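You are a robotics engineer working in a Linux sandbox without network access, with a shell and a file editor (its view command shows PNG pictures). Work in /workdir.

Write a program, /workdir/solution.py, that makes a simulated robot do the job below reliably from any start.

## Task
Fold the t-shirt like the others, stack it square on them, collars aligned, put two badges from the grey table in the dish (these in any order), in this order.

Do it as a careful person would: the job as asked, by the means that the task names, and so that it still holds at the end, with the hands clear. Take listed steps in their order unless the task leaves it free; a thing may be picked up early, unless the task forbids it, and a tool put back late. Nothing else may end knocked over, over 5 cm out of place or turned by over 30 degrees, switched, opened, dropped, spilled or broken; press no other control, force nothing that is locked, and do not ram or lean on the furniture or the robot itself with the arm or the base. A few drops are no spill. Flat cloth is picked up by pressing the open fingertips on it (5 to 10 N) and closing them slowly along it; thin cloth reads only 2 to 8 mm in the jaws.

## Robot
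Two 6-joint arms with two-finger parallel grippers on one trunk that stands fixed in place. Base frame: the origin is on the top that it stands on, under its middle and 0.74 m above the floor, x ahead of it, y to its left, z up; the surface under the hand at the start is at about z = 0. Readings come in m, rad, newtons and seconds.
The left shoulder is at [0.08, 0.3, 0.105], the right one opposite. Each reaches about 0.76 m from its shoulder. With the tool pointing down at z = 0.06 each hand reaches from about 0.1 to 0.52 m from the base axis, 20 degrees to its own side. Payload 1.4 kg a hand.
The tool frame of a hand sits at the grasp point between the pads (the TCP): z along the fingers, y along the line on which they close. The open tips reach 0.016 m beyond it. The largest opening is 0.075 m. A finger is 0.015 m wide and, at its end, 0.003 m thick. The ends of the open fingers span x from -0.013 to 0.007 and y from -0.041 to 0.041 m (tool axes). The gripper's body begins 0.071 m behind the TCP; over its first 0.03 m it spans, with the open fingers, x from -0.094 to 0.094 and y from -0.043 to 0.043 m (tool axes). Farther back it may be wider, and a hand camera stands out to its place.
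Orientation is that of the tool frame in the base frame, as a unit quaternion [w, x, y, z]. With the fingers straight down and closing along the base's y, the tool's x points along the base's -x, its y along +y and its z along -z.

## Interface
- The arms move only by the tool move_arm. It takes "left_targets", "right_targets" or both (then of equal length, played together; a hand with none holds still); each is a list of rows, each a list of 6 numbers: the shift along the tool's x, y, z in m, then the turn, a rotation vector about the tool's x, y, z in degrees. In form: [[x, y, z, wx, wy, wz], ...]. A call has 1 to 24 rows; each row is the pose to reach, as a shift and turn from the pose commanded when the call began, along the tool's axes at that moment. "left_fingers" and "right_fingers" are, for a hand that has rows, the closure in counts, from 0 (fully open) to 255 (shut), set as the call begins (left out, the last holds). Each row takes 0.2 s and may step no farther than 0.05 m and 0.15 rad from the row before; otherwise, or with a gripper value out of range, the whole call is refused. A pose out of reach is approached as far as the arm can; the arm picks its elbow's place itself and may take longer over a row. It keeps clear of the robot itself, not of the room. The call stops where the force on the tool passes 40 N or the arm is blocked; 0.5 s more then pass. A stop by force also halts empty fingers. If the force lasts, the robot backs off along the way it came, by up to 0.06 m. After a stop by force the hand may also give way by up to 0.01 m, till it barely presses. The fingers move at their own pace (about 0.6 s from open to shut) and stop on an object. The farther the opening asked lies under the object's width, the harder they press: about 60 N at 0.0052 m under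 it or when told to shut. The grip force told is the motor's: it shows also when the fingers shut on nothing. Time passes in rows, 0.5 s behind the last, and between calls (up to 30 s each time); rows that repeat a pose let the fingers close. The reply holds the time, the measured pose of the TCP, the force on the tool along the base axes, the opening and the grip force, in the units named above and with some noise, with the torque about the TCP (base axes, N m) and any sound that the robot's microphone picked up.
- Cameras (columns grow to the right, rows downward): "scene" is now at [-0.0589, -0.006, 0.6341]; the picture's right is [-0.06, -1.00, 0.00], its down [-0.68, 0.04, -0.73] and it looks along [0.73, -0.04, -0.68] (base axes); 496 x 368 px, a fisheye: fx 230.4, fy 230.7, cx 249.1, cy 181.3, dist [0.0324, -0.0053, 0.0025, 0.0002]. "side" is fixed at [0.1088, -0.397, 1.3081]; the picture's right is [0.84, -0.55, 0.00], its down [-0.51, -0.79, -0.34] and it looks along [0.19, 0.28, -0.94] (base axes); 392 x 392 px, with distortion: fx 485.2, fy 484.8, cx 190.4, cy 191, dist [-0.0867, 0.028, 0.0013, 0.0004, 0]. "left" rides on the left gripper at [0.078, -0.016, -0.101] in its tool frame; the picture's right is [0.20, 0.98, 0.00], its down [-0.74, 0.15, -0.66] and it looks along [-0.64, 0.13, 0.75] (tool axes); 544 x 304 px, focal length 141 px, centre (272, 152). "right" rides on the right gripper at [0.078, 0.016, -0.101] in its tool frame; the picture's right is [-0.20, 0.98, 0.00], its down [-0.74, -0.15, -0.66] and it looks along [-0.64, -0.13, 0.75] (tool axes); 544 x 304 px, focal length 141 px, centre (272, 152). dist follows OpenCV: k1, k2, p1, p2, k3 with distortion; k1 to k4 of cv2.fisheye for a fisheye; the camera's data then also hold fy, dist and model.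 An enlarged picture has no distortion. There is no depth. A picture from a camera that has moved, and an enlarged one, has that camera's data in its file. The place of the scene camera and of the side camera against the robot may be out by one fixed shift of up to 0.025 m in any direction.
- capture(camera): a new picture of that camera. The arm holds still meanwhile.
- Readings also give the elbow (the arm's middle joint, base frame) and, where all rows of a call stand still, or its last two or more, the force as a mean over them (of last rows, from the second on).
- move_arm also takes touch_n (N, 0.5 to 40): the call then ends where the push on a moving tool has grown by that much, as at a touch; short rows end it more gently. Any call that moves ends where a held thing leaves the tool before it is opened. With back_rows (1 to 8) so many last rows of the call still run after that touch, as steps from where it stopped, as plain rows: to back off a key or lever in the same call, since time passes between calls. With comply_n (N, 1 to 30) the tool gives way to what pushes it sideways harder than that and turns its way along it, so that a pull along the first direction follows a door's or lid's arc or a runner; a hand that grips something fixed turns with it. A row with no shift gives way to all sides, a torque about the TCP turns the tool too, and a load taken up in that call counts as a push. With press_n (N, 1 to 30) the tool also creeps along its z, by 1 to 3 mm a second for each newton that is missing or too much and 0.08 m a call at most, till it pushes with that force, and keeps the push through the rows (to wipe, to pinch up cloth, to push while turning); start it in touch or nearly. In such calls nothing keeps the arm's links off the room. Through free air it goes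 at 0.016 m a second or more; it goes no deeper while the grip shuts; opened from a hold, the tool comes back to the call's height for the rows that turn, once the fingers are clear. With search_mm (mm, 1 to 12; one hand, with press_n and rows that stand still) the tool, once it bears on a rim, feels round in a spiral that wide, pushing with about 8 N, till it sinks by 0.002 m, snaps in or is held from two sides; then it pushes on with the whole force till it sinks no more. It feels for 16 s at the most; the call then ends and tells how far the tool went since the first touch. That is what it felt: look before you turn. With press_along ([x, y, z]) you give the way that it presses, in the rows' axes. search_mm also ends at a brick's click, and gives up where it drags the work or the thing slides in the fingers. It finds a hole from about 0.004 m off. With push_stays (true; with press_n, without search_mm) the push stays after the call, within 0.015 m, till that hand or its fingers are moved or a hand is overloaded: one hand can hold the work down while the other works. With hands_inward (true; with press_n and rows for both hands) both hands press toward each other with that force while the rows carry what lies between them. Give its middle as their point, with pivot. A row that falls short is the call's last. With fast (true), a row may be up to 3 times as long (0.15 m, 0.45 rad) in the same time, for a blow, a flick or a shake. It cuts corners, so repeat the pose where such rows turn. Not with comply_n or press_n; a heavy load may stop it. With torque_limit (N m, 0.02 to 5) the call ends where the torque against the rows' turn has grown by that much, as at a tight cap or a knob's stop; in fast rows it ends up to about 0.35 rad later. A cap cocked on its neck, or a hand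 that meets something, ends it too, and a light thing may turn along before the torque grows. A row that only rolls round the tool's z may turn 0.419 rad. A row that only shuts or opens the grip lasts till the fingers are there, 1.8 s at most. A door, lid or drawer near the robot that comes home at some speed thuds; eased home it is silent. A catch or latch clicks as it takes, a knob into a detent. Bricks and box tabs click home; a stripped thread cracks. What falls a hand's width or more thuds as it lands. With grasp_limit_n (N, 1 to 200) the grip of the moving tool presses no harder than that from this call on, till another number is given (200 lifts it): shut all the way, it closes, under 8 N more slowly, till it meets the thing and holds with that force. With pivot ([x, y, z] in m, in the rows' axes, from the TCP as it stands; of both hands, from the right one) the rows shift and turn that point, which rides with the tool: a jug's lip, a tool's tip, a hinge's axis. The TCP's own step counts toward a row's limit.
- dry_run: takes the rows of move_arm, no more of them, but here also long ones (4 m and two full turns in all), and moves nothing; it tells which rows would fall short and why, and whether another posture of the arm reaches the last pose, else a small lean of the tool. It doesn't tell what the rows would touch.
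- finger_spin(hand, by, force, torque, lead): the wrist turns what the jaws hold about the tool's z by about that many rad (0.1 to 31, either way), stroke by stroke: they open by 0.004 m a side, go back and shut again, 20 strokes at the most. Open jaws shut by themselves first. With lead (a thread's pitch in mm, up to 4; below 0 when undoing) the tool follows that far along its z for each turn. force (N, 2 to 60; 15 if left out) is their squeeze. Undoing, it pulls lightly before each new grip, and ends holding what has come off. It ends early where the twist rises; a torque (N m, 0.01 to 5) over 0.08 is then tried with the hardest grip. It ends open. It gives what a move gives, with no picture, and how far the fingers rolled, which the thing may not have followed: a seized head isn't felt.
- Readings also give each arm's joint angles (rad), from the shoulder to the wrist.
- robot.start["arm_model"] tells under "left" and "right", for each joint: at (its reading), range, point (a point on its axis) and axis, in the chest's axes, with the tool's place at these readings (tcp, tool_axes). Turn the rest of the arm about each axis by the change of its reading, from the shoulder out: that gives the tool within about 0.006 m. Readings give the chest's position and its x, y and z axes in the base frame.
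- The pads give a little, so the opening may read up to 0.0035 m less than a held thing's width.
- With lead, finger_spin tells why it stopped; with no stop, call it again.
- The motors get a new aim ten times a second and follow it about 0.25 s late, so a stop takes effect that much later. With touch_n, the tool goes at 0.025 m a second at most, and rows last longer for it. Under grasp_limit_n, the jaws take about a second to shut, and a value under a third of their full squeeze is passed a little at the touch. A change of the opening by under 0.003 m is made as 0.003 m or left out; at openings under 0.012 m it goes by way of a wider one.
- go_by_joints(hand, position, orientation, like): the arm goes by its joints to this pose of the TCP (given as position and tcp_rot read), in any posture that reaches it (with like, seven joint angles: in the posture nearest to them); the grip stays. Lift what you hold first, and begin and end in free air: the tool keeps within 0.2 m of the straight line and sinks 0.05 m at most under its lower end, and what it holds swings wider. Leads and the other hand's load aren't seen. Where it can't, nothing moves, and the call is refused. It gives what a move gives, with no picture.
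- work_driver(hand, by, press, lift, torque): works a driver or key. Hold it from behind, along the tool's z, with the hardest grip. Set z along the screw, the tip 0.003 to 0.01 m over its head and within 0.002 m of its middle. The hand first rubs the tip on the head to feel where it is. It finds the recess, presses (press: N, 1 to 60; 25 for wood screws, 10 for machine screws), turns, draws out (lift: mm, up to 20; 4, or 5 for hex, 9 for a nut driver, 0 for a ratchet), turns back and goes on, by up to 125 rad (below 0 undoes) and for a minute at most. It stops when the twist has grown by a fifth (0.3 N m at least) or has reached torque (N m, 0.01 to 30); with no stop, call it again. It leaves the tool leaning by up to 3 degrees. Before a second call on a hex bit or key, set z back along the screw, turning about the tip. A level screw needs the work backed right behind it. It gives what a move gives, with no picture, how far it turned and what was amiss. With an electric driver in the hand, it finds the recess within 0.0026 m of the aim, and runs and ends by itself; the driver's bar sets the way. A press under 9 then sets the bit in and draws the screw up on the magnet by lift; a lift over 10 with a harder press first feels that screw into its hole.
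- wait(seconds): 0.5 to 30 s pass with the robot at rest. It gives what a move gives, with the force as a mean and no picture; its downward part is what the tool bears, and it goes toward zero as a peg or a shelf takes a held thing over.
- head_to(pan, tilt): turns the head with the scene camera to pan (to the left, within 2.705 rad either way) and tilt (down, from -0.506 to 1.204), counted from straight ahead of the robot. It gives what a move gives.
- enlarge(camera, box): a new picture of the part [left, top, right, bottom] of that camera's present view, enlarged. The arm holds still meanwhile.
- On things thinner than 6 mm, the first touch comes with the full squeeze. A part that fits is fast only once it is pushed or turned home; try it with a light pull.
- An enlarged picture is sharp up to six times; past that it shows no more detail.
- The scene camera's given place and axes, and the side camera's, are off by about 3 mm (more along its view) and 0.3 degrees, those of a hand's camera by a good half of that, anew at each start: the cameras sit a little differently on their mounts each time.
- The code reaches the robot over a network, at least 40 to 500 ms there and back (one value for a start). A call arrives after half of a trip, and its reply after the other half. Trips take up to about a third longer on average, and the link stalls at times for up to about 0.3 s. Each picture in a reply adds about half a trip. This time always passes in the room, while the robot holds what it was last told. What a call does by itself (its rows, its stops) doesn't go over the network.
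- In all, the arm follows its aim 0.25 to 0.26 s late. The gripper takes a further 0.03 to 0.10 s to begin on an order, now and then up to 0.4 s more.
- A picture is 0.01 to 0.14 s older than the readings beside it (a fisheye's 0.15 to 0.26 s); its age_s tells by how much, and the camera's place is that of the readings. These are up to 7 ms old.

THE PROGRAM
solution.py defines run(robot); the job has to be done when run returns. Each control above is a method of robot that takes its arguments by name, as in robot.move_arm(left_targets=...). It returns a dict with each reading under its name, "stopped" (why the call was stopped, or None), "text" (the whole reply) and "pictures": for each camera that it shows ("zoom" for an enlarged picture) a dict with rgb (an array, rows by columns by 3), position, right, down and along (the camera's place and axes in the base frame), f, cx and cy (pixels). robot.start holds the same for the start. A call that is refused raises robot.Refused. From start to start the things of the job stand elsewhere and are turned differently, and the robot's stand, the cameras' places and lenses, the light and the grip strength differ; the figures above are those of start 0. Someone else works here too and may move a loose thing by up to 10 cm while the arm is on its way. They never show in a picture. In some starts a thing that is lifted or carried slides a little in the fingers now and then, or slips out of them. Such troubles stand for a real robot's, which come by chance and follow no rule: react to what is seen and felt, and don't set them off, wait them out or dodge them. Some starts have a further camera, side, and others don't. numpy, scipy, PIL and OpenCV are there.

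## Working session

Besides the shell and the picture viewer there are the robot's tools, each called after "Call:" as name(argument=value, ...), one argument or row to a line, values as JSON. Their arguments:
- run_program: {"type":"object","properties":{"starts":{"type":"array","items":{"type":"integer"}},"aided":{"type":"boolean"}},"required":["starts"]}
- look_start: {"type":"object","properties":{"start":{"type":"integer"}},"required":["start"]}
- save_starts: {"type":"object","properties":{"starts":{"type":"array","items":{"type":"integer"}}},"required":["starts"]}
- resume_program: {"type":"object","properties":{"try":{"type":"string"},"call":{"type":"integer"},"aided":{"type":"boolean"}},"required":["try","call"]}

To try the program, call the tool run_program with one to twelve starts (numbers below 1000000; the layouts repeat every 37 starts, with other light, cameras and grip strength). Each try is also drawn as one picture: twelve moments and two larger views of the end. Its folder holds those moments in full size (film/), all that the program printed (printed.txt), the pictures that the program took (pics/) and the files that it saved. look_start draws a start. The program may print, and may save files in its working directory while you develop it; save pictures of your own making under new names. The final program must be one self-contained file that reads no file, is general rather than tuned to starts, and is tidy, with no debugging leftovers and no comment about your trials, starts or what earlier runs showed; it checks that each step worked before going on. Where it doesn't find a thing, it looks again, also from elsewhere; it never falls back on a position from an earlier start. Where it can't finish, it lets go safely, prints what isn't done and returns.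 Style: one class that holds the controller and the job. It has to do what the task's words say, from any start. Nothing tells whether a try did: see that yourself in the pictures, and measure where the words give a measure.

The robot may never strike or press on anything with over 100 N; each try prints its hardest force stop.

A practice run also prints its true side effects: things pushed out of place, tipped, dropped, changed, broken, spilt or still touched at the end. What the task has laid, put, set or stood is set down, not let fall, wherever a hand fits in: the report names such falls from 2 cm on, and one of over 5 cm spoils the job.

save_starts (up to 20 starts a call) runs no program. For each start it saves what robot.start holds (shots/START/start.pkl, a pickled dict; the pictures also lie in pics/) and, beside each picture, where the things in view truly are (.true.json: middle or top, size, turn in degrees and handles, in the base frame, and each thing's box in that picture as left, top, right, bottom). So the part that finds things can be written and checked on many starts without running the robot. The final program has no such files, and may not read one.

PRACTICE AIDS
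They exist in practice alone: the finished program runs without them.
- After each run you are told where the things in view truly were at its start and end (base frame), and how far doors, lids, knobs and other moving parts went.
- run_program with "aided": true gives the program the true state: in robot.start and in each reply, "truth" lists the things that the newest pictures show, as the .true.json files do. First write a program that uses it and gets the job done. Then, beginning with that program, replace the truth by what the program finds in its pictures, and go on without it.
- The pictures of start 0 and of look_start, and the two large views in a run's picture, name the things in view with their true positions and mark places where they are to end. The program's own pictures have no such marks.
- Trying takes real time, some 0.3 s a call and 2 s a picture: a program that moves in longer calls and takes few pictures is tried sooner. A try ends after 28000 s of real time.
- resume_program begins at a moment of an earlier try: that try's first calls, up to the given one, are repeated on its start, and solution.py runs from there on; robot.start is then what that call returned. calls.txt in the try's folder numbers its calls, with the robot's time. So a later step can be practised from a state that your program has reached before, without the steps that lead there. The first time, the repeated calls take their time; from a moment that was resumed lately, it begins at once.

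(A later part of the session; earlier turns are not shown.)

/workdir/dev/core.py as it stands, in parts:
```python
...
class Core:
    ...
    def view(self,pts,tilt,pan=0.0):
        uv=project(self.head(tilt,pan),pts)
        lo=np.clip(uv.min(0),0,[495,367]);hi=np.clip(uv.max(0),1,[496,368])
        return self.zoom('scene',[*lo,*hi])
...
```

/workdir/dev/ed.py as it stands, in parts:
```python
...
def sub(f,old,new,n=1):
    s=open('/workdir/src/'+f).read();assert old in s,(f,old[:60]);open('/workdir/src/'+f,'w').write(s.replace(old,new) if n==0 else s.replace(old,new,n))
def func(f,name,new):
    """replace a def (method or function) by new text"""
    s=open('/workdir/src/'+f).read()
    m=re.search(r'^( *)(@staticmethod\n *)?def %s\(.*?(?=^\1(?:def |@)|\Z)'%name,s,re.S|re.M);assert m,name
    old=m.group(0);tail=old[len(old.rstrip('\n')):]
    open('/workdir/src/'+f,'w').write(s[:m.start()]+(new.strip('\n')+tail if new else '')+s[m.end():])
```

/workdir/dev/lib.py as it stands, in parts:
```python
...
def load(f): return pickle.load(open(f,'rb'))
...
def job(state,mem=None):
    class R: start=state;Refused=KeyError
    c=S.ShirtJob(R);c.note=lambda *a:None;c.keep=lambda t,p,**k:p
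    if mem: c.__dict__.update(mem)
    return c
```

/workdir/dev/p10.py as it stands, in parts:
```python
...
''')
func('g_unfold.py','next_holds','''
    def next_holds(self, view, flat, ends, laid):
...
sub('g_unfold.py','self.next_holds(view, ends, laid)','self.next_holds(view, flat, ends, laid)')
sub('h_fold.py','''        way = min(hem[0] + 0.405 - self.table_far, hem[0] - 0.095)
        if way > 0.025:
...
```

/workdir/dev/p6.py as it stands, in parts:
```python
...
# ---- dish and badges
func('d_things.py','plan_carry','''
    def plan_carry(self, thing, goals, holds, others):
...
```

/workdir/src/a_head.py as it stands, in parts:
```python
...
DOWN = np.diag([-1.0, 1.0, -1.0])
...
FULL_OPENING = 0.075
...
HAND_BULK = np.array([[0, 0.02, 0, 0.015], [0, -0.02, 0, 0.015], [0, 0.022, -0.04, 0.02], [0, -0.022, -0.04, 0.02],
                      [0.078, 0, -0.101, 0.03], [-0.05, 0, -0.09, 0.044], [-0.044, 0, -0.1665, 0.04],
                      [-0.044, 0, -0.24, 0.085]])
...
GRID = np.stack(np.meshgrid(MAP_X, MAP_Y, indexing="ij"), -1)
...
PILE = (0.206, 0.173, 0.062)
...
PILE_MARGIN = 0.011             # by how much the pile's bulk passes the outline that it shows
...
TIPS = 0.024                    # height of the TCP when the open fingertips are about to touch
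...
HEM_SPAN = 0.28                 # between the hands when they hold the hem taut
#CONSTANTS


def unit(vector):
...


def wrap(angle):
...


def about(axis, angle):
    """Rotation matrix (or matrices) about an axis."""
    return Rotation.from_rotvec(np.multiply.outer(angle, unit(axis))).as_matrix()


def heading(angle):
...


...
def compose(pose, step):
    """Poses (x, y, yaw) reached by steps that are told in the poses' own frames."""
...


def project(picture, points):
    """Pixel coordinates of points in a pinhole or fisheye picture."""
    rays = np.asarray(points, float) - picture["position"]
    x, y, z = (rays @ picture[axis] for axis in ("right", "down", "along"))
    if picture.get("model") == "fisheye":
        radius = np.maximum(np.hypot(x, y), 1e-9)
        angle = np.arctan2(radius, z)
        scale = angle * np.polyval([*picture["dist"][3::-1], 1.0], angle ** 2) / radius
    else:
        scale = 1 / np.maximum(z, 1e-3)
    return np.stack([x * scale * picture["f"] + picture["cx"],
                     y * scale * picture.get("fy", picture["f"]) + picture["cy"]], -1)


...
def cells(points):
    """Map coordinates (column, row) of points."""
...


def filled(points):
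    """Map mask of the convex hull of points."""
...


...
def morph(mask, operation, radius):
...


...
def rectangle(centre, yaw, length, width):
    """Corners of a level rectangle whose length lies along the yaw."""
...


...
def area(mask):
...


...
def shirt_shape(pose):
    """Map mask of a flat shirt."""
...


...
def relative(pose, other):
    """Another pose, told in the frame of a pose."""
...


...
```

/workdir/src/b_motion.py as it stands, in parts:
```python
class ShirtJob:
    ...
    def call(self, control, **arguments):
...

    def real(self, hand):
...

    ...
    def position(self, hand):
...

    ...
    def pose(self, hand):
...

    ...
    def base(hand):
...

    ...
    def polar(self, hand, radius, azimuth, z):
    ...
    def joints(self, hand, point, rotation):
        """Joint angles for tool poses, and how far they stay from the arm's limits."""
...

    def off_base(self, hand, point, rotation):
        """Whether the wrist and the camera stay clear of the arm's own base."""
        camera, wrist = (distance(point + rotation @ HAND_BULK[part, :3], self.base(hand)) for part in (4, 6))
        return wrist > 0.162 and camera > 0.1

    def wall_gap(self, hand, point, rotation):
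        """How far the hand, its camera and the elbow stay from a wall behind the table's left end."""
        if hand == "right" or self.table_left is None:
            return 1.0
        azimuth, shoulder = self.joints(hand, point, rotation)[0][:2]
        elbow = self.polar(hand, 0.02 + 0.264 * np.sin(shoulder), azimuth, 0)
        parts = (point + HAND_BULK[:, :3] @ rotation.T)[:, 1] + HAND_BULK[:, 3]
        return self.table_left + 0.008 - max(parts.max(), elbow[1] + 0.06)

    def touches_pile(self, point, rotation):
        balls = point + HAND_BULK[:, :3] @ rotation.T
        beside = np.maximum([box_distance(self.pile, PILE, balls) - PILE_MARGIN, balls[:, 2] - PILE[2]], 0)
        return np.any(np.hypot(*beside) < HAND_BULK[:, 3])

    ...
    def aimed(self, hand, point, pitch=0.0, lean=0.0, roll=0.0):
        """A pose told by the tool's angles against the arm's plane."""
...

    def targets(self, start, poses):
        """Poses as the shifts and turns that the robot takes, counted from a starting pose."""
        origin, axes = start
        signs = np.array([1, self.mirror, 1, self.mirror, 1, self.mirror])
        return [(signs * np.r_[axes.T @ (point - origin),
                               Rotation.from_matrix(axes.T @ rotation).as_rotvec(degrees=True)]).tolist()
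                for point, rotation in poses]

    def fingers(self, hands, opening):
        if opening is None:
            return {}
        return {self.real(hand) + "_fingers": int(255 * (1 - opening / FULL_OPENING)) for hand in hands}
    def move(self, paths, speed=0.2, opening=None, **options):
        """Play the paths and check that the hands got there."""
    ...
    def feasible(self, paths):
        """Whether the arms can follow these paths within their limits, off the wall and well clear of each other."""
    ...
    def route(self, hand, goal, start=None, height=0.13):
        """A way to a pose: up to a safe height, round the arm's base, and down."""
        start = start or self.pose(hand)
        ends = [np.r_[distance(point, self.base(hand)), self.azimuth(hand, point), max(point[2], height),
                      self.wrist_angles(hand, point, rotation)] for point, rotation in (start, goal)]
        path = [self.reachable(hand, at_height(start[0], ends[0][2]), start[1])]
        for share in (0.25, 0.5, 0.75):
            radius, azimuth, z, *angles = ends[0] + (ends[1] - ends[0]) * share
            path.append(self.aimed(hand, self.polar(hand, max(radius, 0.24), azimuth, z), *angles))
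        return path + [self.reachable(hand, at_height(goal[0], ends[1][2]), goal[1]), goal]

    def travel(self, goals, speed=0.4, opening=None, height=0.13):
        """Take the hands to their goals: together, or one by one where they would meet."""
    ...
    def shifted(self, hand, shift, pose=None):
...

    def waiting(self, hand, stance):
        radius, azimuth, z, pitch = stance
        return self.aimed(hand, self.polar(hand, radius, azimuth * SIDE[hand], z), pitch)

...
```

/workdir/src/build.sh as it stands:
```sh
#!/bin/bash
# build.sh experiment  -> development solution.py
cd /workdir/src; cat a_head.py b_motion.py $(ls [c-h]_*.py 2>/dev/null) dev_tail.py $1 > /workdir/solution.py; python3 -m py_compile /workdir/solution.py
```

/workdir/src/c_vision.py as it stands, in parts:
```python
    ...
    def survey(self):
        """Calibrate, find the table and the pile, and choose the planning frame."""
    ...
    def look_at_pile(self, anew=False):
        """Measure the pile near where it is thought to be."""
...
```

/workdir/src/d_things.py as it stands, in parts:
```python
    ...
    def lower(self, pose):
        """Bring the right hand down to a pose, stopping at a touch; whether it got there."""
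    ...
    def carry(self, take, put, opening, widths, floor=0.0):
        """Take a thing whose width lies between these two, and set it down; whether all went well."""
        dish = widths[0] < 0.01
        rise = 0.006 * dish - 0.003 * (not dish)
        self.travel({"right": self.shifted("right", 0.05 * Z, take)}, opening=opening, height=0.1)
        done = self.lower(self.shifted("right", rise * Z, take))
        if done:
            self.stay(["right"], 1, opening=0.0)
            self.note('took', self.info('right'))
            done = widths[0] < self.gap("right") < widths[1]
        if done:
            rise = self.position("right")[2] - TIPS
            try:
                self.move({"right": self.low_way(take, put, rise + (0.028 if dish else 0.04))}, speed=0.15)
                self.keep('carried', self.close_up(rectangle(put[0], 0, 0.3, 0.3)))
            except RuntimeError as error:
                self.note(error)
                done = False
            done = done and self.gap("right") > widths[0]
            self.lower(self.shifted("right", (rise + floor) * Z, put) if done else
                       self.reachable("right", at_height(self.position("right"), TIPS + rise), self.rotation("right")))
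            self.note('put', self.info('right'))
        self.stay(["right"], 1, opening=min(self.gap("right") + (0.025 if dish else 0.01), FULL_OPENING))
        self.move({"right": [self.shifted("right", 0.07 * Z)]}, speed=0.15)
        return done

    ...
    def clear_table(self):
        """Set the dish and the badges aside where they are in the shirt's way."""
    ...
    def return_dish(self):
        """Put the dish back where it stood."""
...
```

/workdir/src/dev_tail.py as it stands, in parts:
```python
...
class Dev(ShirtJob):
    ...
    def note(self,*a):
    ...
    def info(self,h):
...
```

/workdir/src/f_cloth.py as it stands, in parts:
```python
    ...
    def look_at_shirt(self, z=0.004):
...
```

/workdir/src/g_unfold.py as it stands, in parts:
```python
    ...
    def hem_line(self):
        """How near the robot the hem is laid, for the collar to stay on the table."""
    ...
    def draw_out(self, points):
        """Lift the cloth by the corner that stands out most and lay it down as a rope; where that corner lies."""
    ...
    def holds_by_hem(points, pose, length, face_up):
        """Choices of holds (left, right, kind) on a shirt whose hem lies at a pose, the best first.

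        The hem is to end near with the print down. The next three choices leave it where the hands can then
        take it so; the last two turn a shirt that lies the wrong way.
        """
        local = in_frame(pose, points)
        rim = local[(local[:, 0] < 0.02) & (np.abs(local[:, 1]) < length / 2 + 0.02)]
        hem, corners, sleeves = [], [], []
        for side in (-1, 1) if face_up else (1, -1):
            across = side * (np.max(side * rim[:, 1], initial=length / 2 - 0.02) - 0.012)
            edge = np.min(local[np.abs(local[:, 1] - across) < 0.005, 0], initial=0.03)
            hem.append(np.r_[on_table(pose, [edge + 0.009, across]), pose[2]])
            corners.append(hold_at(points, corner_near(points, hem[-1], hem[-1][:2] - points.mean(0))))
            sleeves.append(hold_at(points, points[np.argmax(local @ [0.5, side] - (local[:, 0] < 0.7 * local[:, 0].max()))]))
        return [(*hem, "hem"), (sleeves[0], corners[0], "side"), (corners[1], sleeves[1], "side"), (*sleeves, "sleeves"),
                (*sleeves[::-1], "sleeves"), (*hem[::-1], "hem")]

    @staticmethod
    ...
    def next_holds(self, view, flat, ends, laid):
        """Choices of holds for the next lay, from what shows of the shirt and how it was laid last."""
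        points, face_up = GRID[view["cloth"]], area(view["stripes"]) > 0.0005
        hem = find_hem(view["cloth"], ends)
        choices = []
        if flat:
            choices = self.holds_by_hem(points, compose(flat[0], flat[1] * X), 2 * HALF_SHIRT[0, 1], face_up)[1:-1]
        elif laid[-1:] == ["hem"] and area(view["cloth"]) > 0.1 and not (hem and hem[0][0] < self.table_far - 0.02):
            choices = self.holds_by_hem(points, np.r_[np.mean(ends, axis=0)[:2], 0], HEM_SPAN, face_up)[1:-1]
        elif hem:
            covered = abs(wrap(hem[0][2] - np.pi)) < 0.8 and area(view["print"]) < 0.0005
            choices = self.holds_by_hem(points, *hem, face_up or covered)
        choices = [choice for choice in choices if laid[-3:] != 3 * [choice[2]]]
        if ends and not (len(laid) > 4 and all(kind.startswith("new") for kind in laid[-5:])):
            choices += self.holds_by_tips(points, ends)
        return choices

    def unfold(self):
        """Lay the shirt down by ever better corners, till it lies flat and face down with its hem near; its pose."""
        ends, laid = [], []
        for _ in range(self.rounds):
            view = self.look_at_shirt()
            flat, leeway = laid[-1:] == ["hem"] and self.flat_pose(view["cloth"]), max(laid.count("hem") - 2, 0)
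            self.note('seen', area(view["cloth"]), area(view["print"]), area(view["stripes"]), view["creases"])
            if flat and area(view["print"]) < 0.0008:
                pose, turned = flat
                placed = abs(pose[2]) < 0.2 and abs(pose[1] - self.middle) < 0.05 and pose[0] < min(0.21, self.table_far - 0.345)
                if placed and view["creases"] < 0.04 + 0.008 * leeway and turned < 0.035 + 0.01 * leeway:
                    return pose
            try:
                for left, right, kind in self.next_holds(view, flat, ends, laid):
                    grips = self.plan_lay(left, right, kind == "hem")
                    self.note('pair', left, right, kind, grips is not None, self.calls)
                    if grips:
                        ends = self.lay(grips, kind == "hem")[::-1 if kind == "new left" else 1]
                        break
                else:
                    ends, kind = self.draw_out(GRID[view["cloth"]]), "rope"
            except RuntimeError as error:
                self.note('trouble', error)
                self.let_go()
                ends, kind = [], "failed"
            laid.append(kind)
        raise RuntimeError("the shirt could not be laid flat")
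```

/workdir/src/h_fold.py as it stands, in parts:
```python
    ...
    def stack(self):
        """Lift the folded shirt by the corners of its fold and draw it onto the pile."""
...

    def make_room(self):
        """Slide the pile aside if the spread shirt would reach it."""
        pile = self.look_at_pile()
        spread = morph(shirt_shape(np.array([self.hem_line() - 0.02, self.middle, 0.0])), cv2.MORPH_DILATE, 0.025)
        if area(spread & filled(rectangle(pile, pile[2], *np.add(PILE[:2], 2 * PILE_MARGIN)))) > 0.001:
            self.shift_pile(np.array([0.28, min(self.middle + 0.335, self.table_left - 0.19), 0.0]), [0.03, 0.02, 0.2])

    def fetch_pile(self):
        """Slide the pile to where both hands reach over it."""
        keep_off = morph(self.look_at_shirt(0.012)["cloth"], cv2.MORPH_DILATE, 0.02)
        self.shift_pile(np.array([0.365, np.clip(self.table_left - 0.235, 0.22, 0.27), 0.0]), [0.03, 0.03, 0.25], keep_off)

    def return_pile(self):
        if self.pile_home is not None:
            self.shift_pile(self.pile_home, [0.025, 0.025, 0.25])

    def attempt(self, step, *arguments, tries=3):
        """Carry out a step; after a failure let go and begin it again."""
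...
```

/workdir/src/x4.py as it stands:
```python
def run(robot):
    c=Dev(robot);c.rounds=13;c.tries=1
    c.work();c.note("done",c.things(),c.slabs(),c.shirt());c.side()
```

View /workdir/v/a.jpg

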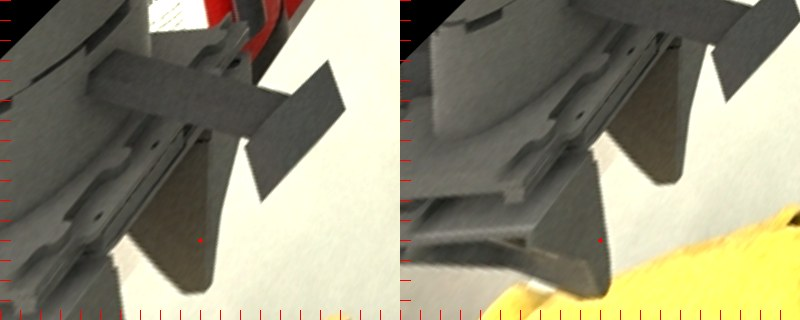

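```bash
cd /workdir/dev; cat ed.py; cat > /workdir/src/e_pile.py <<'E'

    # ---------------------------------------------------------------- the pile

    @staticmethod
    def strokes():
        """The arcs along which two fingertips steer the pile, in the pile's own frame.

        Each gives the pile's poses on the way and the fingers' (x, y, direction of push), these from a step earlier.
        """
        courses, contacts = [], []
        for side, bend in itertools.product(range(4), (0, 1, -1, 2, -2, 3.2, -3.2, 4.5, -4.5, 6, -6)):
            normal, depth = side * np.pi / 2, PILE[side % 2] / 2 + PILE_MARGIN
            turns = bend * STROKE_STEP * np.arange(17)
            way = np.r_[0, np.cumsum(STROKE_STEP * np.exp(1j * (normal + (turns[1:] + turns[:-1]) / 2)))]
            course = np.c_[way.real, way.imag, turns]
            side_middle = compose(np.array([0, 0, normal]), -depth * X)
            touch = compose(side_middle, -0.007 * bend * Y)
            contacts.append(np.r_[[compose(touch, -0.024 * X)], compose(course, touch)])
            courses.append(course[1:])
        return np.array(courses), np.array(contacts)

    def pushing(self, places):
        """The left hand's poses for pushing at places (x, y, direction), the fingers' straight edges ahead.

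        Also tells how awkward each is: infinitely where it cannot be done.
        """
        leans, tilts = np.reshape(np.meshgrid([0.1, 0.0, -0.1, -0.2], [0.0, 0.15, 0.3]), (2, -1))
        x, y, normal = np.moveaxis(places[..., None, :], -1, 0)
        azimuth = np.arctan2(y - self.base("left")[1], x - self.base("left")[0])
        rotations = (about(Z, azimuth) @ about(Y, -tilts) @ about(Z, normal + np.pi - azimuth) @ about(Y, leans) @ DOWN)
        points = np.stack(np.broadcast_arrays(x, y, TIPS + 0.008 + 0.04 * np.abs(rotations[..., 2, 1])), -1)
        margin = np.minimum(*(self.joints("left", points + lift * Z, rotations)[1] for lift in (0, 0.05)))
        able = (margin > 0.08) & self.off_base("left", points, rotations) & (self.wall_gap("left", points, rotations) > 0.002)
        slant = 0.1 + rotations[..., 2, 0] * -1
        strain = np.where(able & (slant < 0.35), 3 * slant ** 2 + 3 * tilts ** 2, np.inf)
        best = (*np.indices(places.shape[:-1]), np.argmin(strain, axis=-1))
        return points[best], rotations[best], strain[best]

    def stroke_costs(self, piles, blocked, strain):
        """For poses of the pile: where each stroke takes it, and at what cost. The hand's strain is told by a function."""
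        courses, contacts = self.strokes()
        after, places = (compose(piles[:, None, None], ways) for ways in (courses, contacts))
        stuck = blocked[lattice_index(after)]
        stuck[..., 0] = False
        costs = np.maximum.accumulate(strain(places), axis=-1)[..., 2:] + 1 + STROKE_STEP * np.arange(after.shape[2])
        return after, np.where(np.logical_or.accumulate(stuck, axis=-1), np.inf, costs), places

    def plan_pushes(self, goal, slack, keep_off):
        """Over the lattice of the pile's poses: which are blocked, and how many strokes each is from the goal.

        As a stroke ends a little off its aim, each pose is given the mean of its neighbours.
        """
        def meets(mask, points):
            spots = [cells(compose(LATTICE, np.r_[point, 0])).T[::-1] for point in points]
            return np.any([ndimage.map_coordinates(mask, spot, order=0, mode="nearest") for spot in spots], axis=0)

        taken = keep_off | (GRID[..., 1] > self.table_left) | (GRID[..., 0] < 0.0)
        taken |= (GRID[..., 0] < 0.11) & (GRID[..., 1] < 0.41)
        rim = np.array(list(itertools.product((-1, 0, 1), repeat=2))) * (np.array(PILE[:2]) / 2 + PILE_MARGIN)
        blocked = meets(taken, rim) | (LATTICE[:, 0] > self.table_far - 0.085) | (LATTICE[:, 1] < 0.05)
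        strain = np.concatenate([self.pushing(places)[2] for places in np.array_split(LATTICE, 40)])
        strain[meets(keep_off, [[0, 0.04], [0, -0.04]])] = np.inf
        free, steps = np.nonzero(~blocked)[0], [0, 1, 2, 4, 6, 8, 11, 15]
        parts = [self.stroke_costs(LATTICE[part], blocked, lambda places: strain[lattice_index(places)])[:2]
                 for part in np.array_split(free, 40)]
        ends = np.concatenate([lattice_index(after[:, :, steps]) for after, _ in parts])
        costs = np.concatenate([np.float32(cost[:, :, steps]) for _, cost in parts])
        miss = self.miss(LATTICE, goal, slack)
        values = resting = np.where(miss < 1, 0.6 * miss ** 2, 12).astype(np.float32)
        for _ in range(10):
            means = ndimage.gaussian_filter(values.reshape(LATTICE_SHAPE), 0.55, mode=("nearest", "nearest", "wrap"))
            values = resting.copy()
            values[free] = np.minimum(resting[free], (costs + means.ravel()[ends]).min((1, 2)))
        return blocked, means

    @staticmethod
    def miss(pile, goal, slack):
        """How far the pile is from a pose, counted in slacks (x, y, yaw)."""
        error = pile - goal
        error[..., 2] = wrap(error[..., 2])
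        return np.linalg.norm(error / slack, axis=-1)

    def push_pile(self, blocked, values):
        """Make the best stroke that the arm can."""
        after, costs, places = (part[0] for part in
                                self.stroke_costs(self.pile[None], blocked, lambda places: self.pushing(places)[2]))
        costs += ndimage.map_coordinates(values, np.moveaxis(lattice_cells(after), -1, 0), order=1, mode="grid-wrap")
        for stroke in np.argsort(costs.min(1))[:12]:
            step = np.argmin(costs[stroke])
            way = places[stroke, np.r_[0, np.unique(np.linspace(1, step + 2, 7).astype(int))]]
            start, *path = zip(*self.pushing(way)[:2])
            above = self.shifted("left", 0.07 * Z, start)
            if costs[stroke, step] < 12 and self.feasible({"left": self.route("left", above) + [start] + path}):
                break
            self.note('banned', stroke, costs[stroke, step], self.state['text'][-150:])
        else:
            raise RuntimeError("no way was found to slide the pile")
        self.note('push', stroke, step, relative(self.pile, after[stroke, step]), costs[stroke, step], [p[1][2, :2].round(2).tolist() for p in (start, path[-1])])
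        self.travel({"left": above}, opening=FULL_OPENING)
        if not self.lower("left", start):
            self.move({"left": [above]})
            raise RuntimeError("the fingers came down on the pile")
        self.move({"left": path}, speed=0.1)
        self.pile = after[stroke, step]
        back = self.shifted("left", -0.018 * heading(way[-1, 2]), path[-1])
        self.move({"left": [back, self.shifted("left", 0.08 * Z, back)]})

    def shift_pile(self, goal, slack, keep_off):
        """Bring the pile to within the slack of a pose and not into a mask, looking after each stroke."""
        plan = None
        for _ in range(14):
            pile = self.look_at_pile()
            if self.miss(pile, goal, slack) < 1:
                return
            if self.pile_home is None:
                self.pile_home = pile
            plan = plan or self.plan_pushes(goal, slack, keep_off)
            self.push_pile(*plan)
        raise RuntimeError("the pile did not get to its place")
E
cat > e23.py <<'E'
from ed import *
sub('a_head.py','''#CONSTANTS
''','''
# The pile is slid in strokes that are planned over a lattice of poses (x, y, yaw).
STROKE_STEP = 0.02
LATTICE_SHAPE, LATTICE_ORIGIN, LATTICE_PITCH = (34, 47, 48), (-0.04, -0.08, 0.0), (0.02, 0.02, np.pi / 24)
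LATTICE = np.indices(LATTICE_SHAPE).reshape(3, -1).T * LATTICE_PITCH + LATTICE_ORIGIN
#CONSTANTS
''')
sub('a_head.py','''def project(picture''','''def lattice_cells(poses):
    return (poses - LATTICE_ORIGIN) / LATTICE_PITCH


def lattice_index(poses):
    """Which of the lattice's poses lie nearest."""
    nearest = np.moveaxis(np.round(lattice_cells(poses)).astype(int), -1, 0)
    return np.ravel_multi_index(nearest, LATTICE_SHAPE, mode=("clip", "clip", "wrap"))


def bulk(point, rotation):
    """The middles of the balls round a hand."""
    return point[..., None, :] + HAND_BULK[:, :3] @ np.swapaxes(rotation, -1, -2)


def project(picture''')
sub('a_head.py','''    return Rotation.from_rotvec(np.multiply.outer(angle, unit(axis))).as_matrix()''','''    cross, angle = np.cross(np.eye(3), unit(axis)), np.asarray(angle)[..., None, None]
    return np.eye(3) + np.sin(angle) * cross + (1 - np.cos(angle)) * (cross @ cross)''')
func('b_motion.py','off_base','''    def off_base(self, hand, point, rotation):
        """Whether the wrist and the camera stay clear of the arm's own base."""
        radii = np.linalg.norm((bulk(point, rotation) - self.base(hand))[..., :2], axis=-1)
        return (radii[..., 6] > 0.162) & (radii[..., 4] > 0.1)
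''')
func('b_motion.py','wall_gap','''    def wall_gap(self, hand, point, rotation):
        """How far the hand, its camera and the elbow stay from a wall behind the table's left end."""
        if hand == "right" or self.table_left is None:
            return 1.0
        azimuth, shoulder = np.moveaxis(self.joints(hand, point, rotation)[0], -1, 0)[:2]
        elbow = self.base(hand)[1] + (0.02 + 0.264 * np.sin(shoulder)) * np.sin(azimuth)
        parts = bulk(point, rotation)[..., 1] + HAND_BULK[:, 3]
        return self.table_left + 0.008 - np.maximum(parts.max(-1), elbow + 0.06)
''')
sub('b_motion.py','balls = point + HAND_BULK[:, :3] @ rotation.T','balls = bulk(point, rotation)')
func('b_motion.py','targets','''    def targets(self, start, poses):
        """Poses as the shifts and turns that the robot takes, counted from a starting pose."""
        origin, axes = start
        signs = np.array([1, self.mirror, 1, self.mirror, 1, self.mirror])
        targets, last = [], np.zeros(3)
        for point, rotation in poses:
            turn = Rotation.from_matrix(axes.T @ rotation).as_rotvec(degrees=True)
            last = min(turn, turn - 360 * unit(turn), key=lambda choice: np.linalg.norm(choice - last))
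            targets.append((signs * np.r_[axes.T @ (point - origin), last]).tolist())
        return targets
''')
sub('b_motion.py','''            path.append(self.aimed(hand, self.polar(hand, max(radius, 0.24), azimuth, z), *angles))
''','''            pose = self.aimed(hand, self.polar(hand, max(radius, 0.24), azimuth, z), *angles)
            path.append(self.shifted(hand, min(self.wall_gap(hand, *pose) - 0.015, 0) * Y, pose))
''')
func('d_things.py','lower','')
sub('b_motion.py','''    def waiting(''','''    def lower(self, hand, pose):
        """Bring a hand down to a pose, stopping at a touch; whether it got there."""
        for rise, options in (0.045, {"speed": 0.15}), *[(0.0, {"speed": 0.04, "touch_n": 14})] * 2:
            try:
                self.move({hand: [self.shifted(hand, rise * Z, pose)]}, **options)
            except RuntimeError:
                self.note('touched', self.info(hand))
            if self.position(hand)[2] < pose[0][2] + 0.008:
                return True
        return False

    def waiting(''')
sub('d_things.py','done = self.lower(self.shifted("right", rise * Z, take))','done = self.lower("right", self.shifted("right", rise * Z, take))')
sub('d_things.py','''self.lower(self.shifted("right", (rise + floor)''','''self.lower("right", self.shifted("right", (rise + floor)''')
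func('h_fold.py','make_room','''    def make_room(self):
        """Slide the pile aside if the spread shirt would reach it."""
        pile = self.look_at_pile()
        spread = morph(shirt_shape(np.array([self.hem_line() - 0.02, self.middle, 0.0])), cv2.MORPH_DILATE, 0.025)
        if area(spread & filled(rectangle(pile, pile[2], *np.add(PILE[:2], 2 * PILE_MARGIN)))) > 0.001:
            goal = np.array([0.28, min(self.middle + 0.335, self.table_left - 0.19), 0.0])
            self.shift_pile(goal, [0.035, 0.022, 0.25], np.zeros_like(spread))
''')
func('h_fold.py','fetch_pile','''    def fetch_pile(self):
        """Slide the pile to where both hands reach over it."""
        package = self.look_at_shirt(0.012)["cloth"]
        goal = np.array([0.39, np.clip(GRID[package][:, 1].max() + 0.14, 0.24, 0.3), -0.08])
        self.shift_pile(goal, [0.028, 0.045, 0.3], morph(package, cv2.MORPH_DILATE, 0.015))
''')
sub('h_fold.py','self.shift_pile(self.pile_home, [0.025, 0.025, 0.25])','self.shift_pile(self.pile_home, [0.025, 0.025, 0.25], np.zeros(GRID.shape[:2], bool))')
E
python3 e23.py; cd ../src; ./build.sh x4.py; cd ../dev; cat > t_mdp.py <<'E'
from lib import *
from lay import truth
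import time
np.set_printoptions(precision=2,suppress=True,linewidth=200)
from scipy.spatial.transform import Rotation
assert np.allclose(S.about([1,2,3],0.7),Rotation.from_rotvec(0.7*S.unit([1,2,3])).as_matrix())
G=S.GRID;L=pickle.load(open('layouts.pkl','rb'));rng=np.random.default_rng(0)
for s in map(int,sys.argv[1:]):
    far,le,ri,home=L[s];home=np.array(home)
    c=job({});c.table_far,c.table_left=far,le;c.middle=max(float(np.clip(home[1]-0.38,-0.05,-0.02)),ri+0.41)
    none=np.zeros(G.shape[:2],bool);pk=S.filled(S.rectangle([0.36,c.middle+0.01],0,0.23,0.2))
    spread=S.morph(S.shirt_shape(np.array([c.hem_line()-0.02,c.middle,0.])),cv2.MORPH_DILATE,0.025)
    legs=[(np.array([0.28,min(c.middle+0.335,le-0.19),0]),[0.035,0.022,0.25],none)] if S.area(spread&S.filled(S.rectangle(home,home[2],0.228,0.195)))>0.001 else []
    legs+=[(np.array([0.39,np.clip(G[pk][:,1].max()+0.14,0.24,0.3),-0.08]),[0.028,0.045,0.3],S.morph(pk,cv2.MORPH_DILATE,0.015)),(home,[0.025,0.025,0.25],none)]
    t0=time.time();plans=[c.plan_pushes(*l) for l in legs];t=(time.time()-t0)/len(legs);out=[]
    for rep in range(6):
        c.pile=home+rng.normal(0,1,3)*[0.003,0.003,0.02];ns=''
        for (goal,slack,_),(bl,V) in zip(legs,plans):
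            for k in range(14):
                if c.miss(c.pile,goal,slack)<1: break
                after,costs,pl=(p[0] for p in c.stroke_costs(c.pile[None],bl,lambda q:c.pushing(q)[2]))
                costs+=S.ndimage.map_coordinates(V,np.moveaxis(S.lattice_cells(after),-1,0),order=1,mode='grid-wrap')
                i=np.unravel_index(np.argmin(costs),costs.shape)
                if costs[i]>12: k='X';break
                c.pile=after[i]+rng.normal(0,1,3)*[0.007,0.007,0.07]
            ns+='%s/'%k
        out.append(ns[:-1])
    print(s,far,le,home,'%.1fs'%t,*out,flush=True)
E
python3 t_mdp.py 34 20 2 6 9 18 0 1 5 22 21 25 26 30 13
```

```text
import re
def sub(f,old,new,n=1):
    s=open('/workdir/src/'+f).read();assert old in s,(f,old[:60]);open('/workdir/src/'+f,'w').write(s.replace(old,new) if n==0 else s.replace(old,new,n))
def func(f,name,new):
    """replace a def (method or function) by new text"""
    s=open('/workdir/src/'+f).read()
    m=re.search(r'^( *)(@staticmethod\n *)?def %s\(.*?(?=^\1(?:def |@)|\Z)'%name,s,re.S|re.M);assert m,name
    old=m.group(0);tail=old[len(old.rstrip('\n')):]
    open('/workdir/src/'+f,'w').write(s[:m.start()]+(new.strip('\n')+tail if new else '')+s[m.end():])
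34 0.548 0.436 [0.27 0.23 0.02] 2.0s 0/X/0 0/X/0 0/X/0 0/X/0 0/X/0 0/X/0
20 0.496 0.488 [0.3  0.21 0.  ] 1.9s 2/6/2 1/5/3 1/4/2 1/4/1 1/4/1 1/7/1
2 0.596 0.484 [ 0.39  0.15 -0.16] 2.3s 2/4/1 2/5/1 2/4/1 2/4/1 4/5/3 2/6/2
6 0.544 0.536 [0.32 0.26 0.45] 2.2s 2/3/2 3/3/2 2/6/1 2/3/2 2/3/2 2/3/3
9 0.594 0.484 [ 0.4   0.27 -0.53] 2.0s 1/3/3 2/4/2 1/6/2 1/5/2 1/9/2 2/4/4
18 0.498 0.686 [ 0.29  0.32 -0.34] 2.1s 2/2 3/2 2/2 3/2 2/3 3/2
0 0.596 0.682 [0.35 0.47 0.4 ] 2.8s 1/4 1/1 1/3 1/1 1/1 1/1
1 0.548 0.834 [ 0.29  0.64 -0.47] 3.0s 4/3 3/3 3/11 3/8 3/3 3/9
5 0.548 0.834 [0.35 0.63 0.4 ] 3.0s 1/2 1/2 2/3 1/6 1/1 3/1
22 0.544 0.836 [ 0.23  0.61 -0.46] 2.8s 3/3 3/3 3/3 3/3 3/4 3/3
21 0.652 0.836 [0.17 0.56 2.8 ] 3.9s 3/4 5/4 4/3 8/3 5/4 5/4
25 0.644 0.734 [0.27 0.36 2.95] 3.4s 4/3 4/3 4/3 4/4 4/4 4/3
26 0.65 0.838 [0.25 0.58 2.93] 3.6s 4/4 3/3 4/13 6/6 3/3 3/4
30 0.544 0.832 [ 0.35  0.61 -0.49] 3.0s 3/13 3/3 3/3 3/3 3/3 3/3
13 0.546 0.834 [0.38 0.61 0.04] 3.2s 3/2 2/1 X/X 4/4 2/2 2/4
```

```bash
cd /workdir/dev; cat > e24.py <<'E'
from ed import *
func('e_pile.py','strokes','''    @staticmethod
    def strokes():
        """The arcs along which the fingertips steer the pile, in the pile's own frame.

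        Each gives the pile's poses on the way, the fingers' (x, y, direction of push) from a step earlier on, and
        whether the fingers are shut. Spread, they steer surely; shut, they push straight where the wrist cannot
        turn them square to the pile.
        """
        courses, contacts, shut = [], [], []
        for side, bend in itertools.product(range(4), (None, 0, 1, -1, 2, -2, 3.2, -3.2, 4.5, -4.5, 6, -6)):
            shut.append(int(bend is None))
            normal, depth, bend = side * np.pi / 2, PILE[side % 2] / 2 + PILE_MARGIN, bend or 0
            turns = bend * STROKE_STEP * np.arange(17)
            way = np.r_[0, np.cumsum(STROKE_STEP * np.exp(1j * (normal + (turns[1:] + turns[:-1]) / 2)))]
            course = np.c_[way.real, way.imag, turns]
            touch = compose(np.array([0, 0, normal]), np.array([-depth, -0.007 * bend, 0]))
            contacts.append(np.r_[[compose(touch, -0.024 * X)], compose(course, touch)])
            courses.append(course[1:])
        return np.array(courses), np.array(contacts), np.array(shut)
''')
func('e_pile.py','pushing','''    def pushing(self, places, shut):
        """The left hand's poses for pushing at places (x, y, direction), the fingers' straight edges ahead.

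        Also tells how awkward each is: infinitely where it cannot be done.
        """
        leans, tilts = np.reshape(np.meshgrid([0.22, 0.1, 0.0, -0.1, -0.2], [0.0, 0.15, 0.3]), (2, -1))
        x, y, normal = np.moveaxis(places[..., None, :], -1, 0)
        azimuth = np.arctan2(y - self.base("left")[1], x - self.base("left")[0])
        roll = wrap(normal + np.pi - azimuth)
        twist = np.asarray(shut)[..., None] * (np.clip(roll, -1.8, 1.8) - roll)
        rotations = (about(Z, azimuth) @ about(Y, -tilts) @ about(Z, roll) @ about(Y, leans) @ about(Z, twist) @ DOWN)
        points = np.stack(np.broadcast_arrays(x, y, TIPS + 0.008 + 0.04 * np.abs(rotations[..., 2, 1]) * (twist == 0)), -1)
        margin = np.minimum(*(self.joints("left", points + lift * Z, rotations)[1] for lift in (0, 0.05)))
        able = (margin > 0.08) & self.off_base("left", points, rotations) & (self.wall_gap("left", points, rotations) > 0.002)
        slant = 0.1 + 0.15 * np.abs(twist) - rotations[..., 0, 2] * np.cos(normal) - rotations[..., 1, 2] * np.sin(normal)
        strain = np.where(able & (slant < 0.36), 3 * slant ** 2 + 3 * tilts ** 2, np.inf)
        best = (*np.indices(strain.shape[:-1]), np.argmin(strain, axis=-1))
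        return points[best], rotations[best], strain[best]
''')
func('e_pile.py','stroke_costs','''    def stroke_costs(self, piles, blocked, strain):
        """For poses of the pile: where each stroke takes it, and at what cost. The hand's strain is told by a function."""
        courses, contacts, shut = self.strokes()
        after, places = (compose(piles[:, None, None], ways) for ways in (courses, contacts))
        lengths = STROKE_STEP * np.arange(after.shape[2])
        stuck = blocked[lattice_index(after)] & (lengths > 0) | (shut[:, None] * lengths > 0.09)
        costs = 1 + lengths + 0.3 * shut[:, None] + np.maximum.accumulate(strain(places, shut[:, None]), axis=-1)[..., 2:]
        return after, np.where(np.logical_or.accumulate(stuck, axis=-1), np.inf, costs)
''')
sub('e_pile.py','''        strain = np.concatenate([self.pushing(places)[2] for places in np.array_split(LATTICE, 40)])
        strain[meets(keep_off, [[0, 0.04], [0, -0.04]])] = np.inf
''','''        strain = np.concatenate([self.pushing(places[:, None], [0, 1])[2] for places in np.array_split(LATTICE, 80)])
        strain[meets(keep_off, [[0, 0.04], [0, -0.04]])] = np.inf
''')
sub('e_pile.py','lambda places: strain[lattice_index(places)])[:2]','lambda places, shut: strain[lattice_index(places), shut])')
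sub('e_pile.py','''        after, costs, places = (part[0] for part in
                                self.stroke_costs(self.pile[None], blocked, lambda places: self.pushing(places)[2]))
''','''        _, contacts, shut = self.strokes()
        (after,), (costs,) = self.stroke_costs(self.pile[None], blocked, lambda *touch: self.pushing(*touch)[2])
''')
sub('e_pile.py','''places[stroke, np.r_[0, np.unique(np.linspace(1, step + 2, 7).astype(int))]]
            start, *path = zip(*self.pushing(way)[:2])''','''compose(self.pile, contacts[stroke, np.r_[0, np.unique(np.linspace(1, step + 2, 7).astype(int))]])
            start, *path = zip(*self.pushing(way, shut[stroke])[:2])''')
sub('e_pile.py','self.travel({"left": above}, opening=FULL_OPENING)','self.travel({"left": above}, opening=0.006 if shut[stroke] else FULL_OPENING)')
E
python3 e24.py; cd ../src; ./build.sh x4.py; cd ../dev; python3 - <<'E'
s=open('t_mdp.py').read()
s=s.replace("after,costs,pl=(p[0] for p in c.stroke_costs(c.pile[None],bl,lambda q:c.pushing(q)[2]))","(after,),(costs,)=c.stroke_costs(c.pile[None],bl,lambda *q:c.pushing(*q)[2])")
s=s.replace("                if costs[i]>12: k='X';break","                if os.environ.get('V') and rep<int(os.environ['V']): print('   ',c.pile,'side',i[0]//12,'kind',i[0]%12,'n',i[1]+1,'cost %.2f'%costs[i],after[i])\n                if costs[i]>12: k='X';break")
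open('t_mdp.py','w').write(s)
E
python3 t_mdp.py 34 20 2 6 9 18 0 1 5 22 21 25 26 30 13; V=1 python3 t_mdp.py 34 20
```

```text
34 0.548 0.436 [0.27 0.23 0.02] 4.5s 0/5/1 0/12/2 0/7/1 0/7/1 0/8/1 0/8/3
20 0.496 0.488 [0.3  0.21 0.  ] 4.4s 2/3/1 1/3/2 1/5/2 1/3/1 1/2/1 1/6/1
2 0.596 0.484 [ 0.39  0.15 -0.16] 4.5s 2/4/1 2/4/1 2/4/1 2/4/1 2/5/1 2/4/1
6 0.544 0.536 [0.32 0.26 0.45] 4.7s 2/3/2 2/4/2 3/5/2 2/3/1 2/4/2 1/4/3
9 0.594 0.484 [ 0.4   0.27 -0.53] 4.7s 1/5/2 3/4/2 1/4/2 1/3/2 3/8/2 1/5/2
18 0.498 0.686 [ 0.29  0.32 -0.34] 4.7s 3/2 3/2 3/2 3/2 3/2 3/2
0 0.596 0.682 [0.35 0.47 0.4 ] 5.2s 1/1 1/1 1/1 1/1 1/2 1/1
1 0.548 0.834 [ 0.29  0.64 -0.47] 5.7s 3/4 3/3 3/4 3/4 3/3 4/3
5 0.548 0.834 [0.35 0.63 0.4 ] 5.3s 1/1 2/2 1/1 2/2 2/2 2/1
22 0.544 0.836 [ 0.23  0.61 -0.46] 5.5s 3/3 4/3 3/4 3/3 5/3 3/3
21 0.652 0.836 [0.17 0.56 2.8 ] 6.3s 6/3 5/4 3/5 4/3 3/3 5/4
25 0.644 0.734 [0.27 0.36 2.95] 5.8s 4/3 4/3 4/3 4/5 4/4 4/4
26 0.65 0.838 [0.25 0.58 2.93] 5.8s 5/4 3/4 4/3 6/4 5/3 4/3
30 0.544 0.832 [ 0.35  0.61 -0.49] 5.5s 4/4 3/3 3/3 3/5 3/3 3/3
13 0.546 0.834 [0.38 0.61 0.04] 5.4s 3/3 2/2 4/1 5/2 5/2 X/X
    [0.27 0.23 0.03] side 3 kind 6 n 2 cost 9.96 [0.27 0.19 0.16]
    [0.27 0.19 0.19] side 0 kind 4 n 2 cost 8.37 [0.31 0.2  0.27]
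    [0.32 0.21 0.22] side 0 kind 0 n 3 cost 4.47 [0.38 0.22 0.22]
    [0.37 0.22 0.22] side 1 kind 11 n 1 cost 3.09 [0.37 0.23 0.1 ]
    [0.35 0.23 0.01] side 0 kind 0 n 2 cost 2.45 [0.39 0.23 0.01]
    [ 0.39  0.23 -0.01] side 2 kind 2 n 5 cost 3.03 [0.29 0.23 0.09]
34 0.548 0.436 [0.27 0.23 0.02] 4.6s 0/5/1 0/12/2 0/7/1 0/7/1 0/8/1 0/8/3
    [0.3  0.21 0.01] side 1 kind 1 n 3 cost 1.98 [0.3  0.27 0.01]
    [ 0.29  0.26 -0.08] side 1 kind 8 n 1 cost 1.68 [0.29 0.28 0.01]
    [ 0.3   0.28 -0.01] side 3 kind 8 n 3 cost 6.15 [0.31 0.22 0.26]
    [0.32 0.21 0.21] side 0 kind 0 n 3 cost 4.05 [0.38 0.22 0.21]
    [0.37 0.23 0.17] side 1 kind 11 n 1 cost 2.32 [0.37 0.25 0.05]
    [0.37 0.24 0.1 ] side 2 kind 1 n 4 cost 2.60 [0.29 0.23 0.1 ]
20 0.496 0.488 [0.3  0.21 0.  ] 4.1s 2/3/1 1/3/2 1/5/2 1/3/1 1/2/1 1/6/1
```

```bash
cd /workdir/dev; cat > e25.py <<'E'
from ed import *
sub('e_pile.py','[0.0, 0.15, 0.3]), (2, -1))','[0.0, 0.15, 0.3, 0.45]), (2, -1))')
sub('e_pile.py','(slant < 0.36), 3 * slant ** 2 + 3 * tilts ** 2','(slant < 0.55), 5 * slant ** 2 + 3 * tilts ** 2')
sub('e_pile.py','0.6 * miss ** 2, 12)','0.6 * miss ** 2, 20)')
sub('e_pile.py','for _ in range(10):\n            means','for _ in range(14):\n            means')
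sub('e_pile.py','costs[stroke, step] < 12 and','costs[stroke, step] < 20 and')
func('b_motion.py','move','''    def move(self, paths, speed=0.2, opening=None, skips=3, **options):
        """Play the paths and check that the hands got there. A few rows that fall short are skipped."""
        rows = self.rows(paths, speed)
        for hand in paths:
            if min(self.wall_gap(hand, *pose) for pose in rows[hand]) < min(self.wall_gap(hand, *self.pose(hand)), 0) - 0.005:
                raise RuntimeError("the arm would come too near the wall")
        starts, count = {hand: self.pose(hand) for hand in paths}, len(rows[next(iter(paths))])
        for first in range(0, count, 24):
            targets = {self.real(hand) + "_targets": self.targets(starts[hand], rows[hand][first:first + 24]) for hand in paths}
            stopped = self.call("move_arm", **targets, **options, **self.fingers(paths, opening), fast=speed > 0.24)["stopped"]
            if stopped:
                self.note('stop', *[self.info(hand) for hand in paths])
                raise RuntimeError(f"the arm stopped: {stopped}")
            starts = {hand: rows[hand][first:first + 24][-1] for hand in paths}
            lags = [max(self.lag(hand, *rows[hand][row]) for hand in paths) for row in range(first, min(first + 24, count))]
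            if lags[-1] > 0.03:
                self.note('short', skips, np.argmin(lags), len(lags), *[self.info(hand) for hand in paths], [l for l in self.state['text'].split(chr(10)) if 'short' in l])
                rest = {hand: rows[hand][first + np.argmin(lags) + 1:] for hand in paths}
                if not skips or not all(rest.values()):
                    raise RuntimeError("the arm fell short")
                self.move(rest, speed, opening, skips - 1, **options)
                return

    def lag(self, hand, point, rotation):
        return max(np.linalg.norm(self.position(hand) - point), 0.06 * np.linalg.norm(self.rotation(hand) - rotation))
''')
sub('g_unfold.py','''        The hem is to end near with the print down. The next three choices leave it where the hands can then
        take it so; the last two turn a shirt that lies the wrong way.
''','''        The hem is to end near with the print down. The next three choices leave the print up and the hem where
        the hands take it so with ease; the others turn a shirt that lies the wrong way.
''')
sub('g_unfold.py','''        return [(*hem, "hem"), (sleeves[0], corners[0], "side"), (corners[1], sleeves[1], "side"), (*sleeves, "sleeves"),
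                (*sleeves[::-1], "sleeves"), (*hem[::-1], "hem")]
''','''        flanks = [(sleeves[0], corners[0], "flank"), (corners[1], sleeves[1], "flank")] * int(abs(wrap(pose[2])) < 0.8)
        return [(*hem, "hem"), (corners[0], sleeves[0], "side"), (sleeves[1], corners[1], "side"), (*sleeves, "sleeves"),
                *flanks, (*hem[::-1], "hem")]
''')
sub('g_unfold.py','if laid[-3:] != 3 * [choice[2]]]','if laid[-3:] != 3 * [choice[2]] and laid[-1:] != ["failed " + choice[2]]]')
sub('g_unfold.py','''            try:
                for left, right, kind in self.next_holds''','''            kind = "rope"
            try:
                for left, right, kind in self.next_holds''')
sub('g_unfold.py','''                    ends, kind = self.draw_out(GRID[view["cloth"]]), "rope"
''','''                    kind = "rope"
                    ends = self.draw_out(GRID[view["cloth"]])
''')
sub('g_unfold.py','ends, kind = [], "failed"','ends, kind = [], "failed " + kind')
sub('g_unfold.py','''            kind = "rope"
            try:
''','''            try:
''')
E
python3 e25.py; cd ../src; cat > x5.py <<'E'
def run(robot):
    c=Dev(robot);c.survey()
    try:
        c.attempt(c.make_room)
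        c.clear_table()
        P=GRID[c.look_at_shirt()["cloth"]]
        if P[:,1].max()>0.1: c.attempt(c.draw_out,P)
        pk=filled(rectangle([0.36,c.middle+0.01],0,0.23,0.2))
        c.note('FETCH')
        c.attempt(c.shift_pile,np.array([0.39,np.clip(GRID[pk][:,1].max()+0.14,0.24,0.3),-0.08]),[0.028,0.045,0.3],morph(pk,cv2.MORPH_DILATE,0.015))
        c.note('RETURN')
        c.attempt(c.return_pile)
    except RuntimeError as e: c.note('failed',e)
    c.return_dish()
E
./build.sh x5.py; cd ../dev; sed -i 's/costs\[i\]>12/costs[i]>20/' t_mdp.py; python3 t_mdp.py 13 34 1 9; for s in 0 3 5 6 20 22 26 34; do ls ../runs/047_start$s/k*_shirt.jpg | sed 's/.*\/k//; s/_shirt.jpg//' | tail -9 | tr '\n' ' '; echo; done
```

```text
13 0.546 0.834 [0.38 0.61 0.04] 7.9s 1/1 1/2 1/2 1/1 3/2 1/1
34 0.548 0.436 [0.27 0.23 0.02] 5.9s 0/4/1 0/6/1 0/7/3 0/3/1 0/5/2 0/5/1
1 0.548 0.834 [ 0.29  0.64 -0.47] 6.5s 2/4 2/3 3/4 3/3 3/4 2/3
9 0.594 0.484 [ 0.4   0.27 -0.53] 5.6s 1/4/4 1/7/1 1/4/2 1/4/2 1/3/2 1/6/2
26 27 28 29 30 31 32 33 38 
40 41 42 43 44 45 46 47 48 
42 43 44 45 46 47 48 49 59 
27 28 29 30 31 32 33 39 41 
39 40 41 42 43 44 45 55 59 
35 36 37 38 39 40 41 60 79 
45 46 47 48 49 50 51 70 73 
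33 34 35 36 37 38 39 43 45 
```

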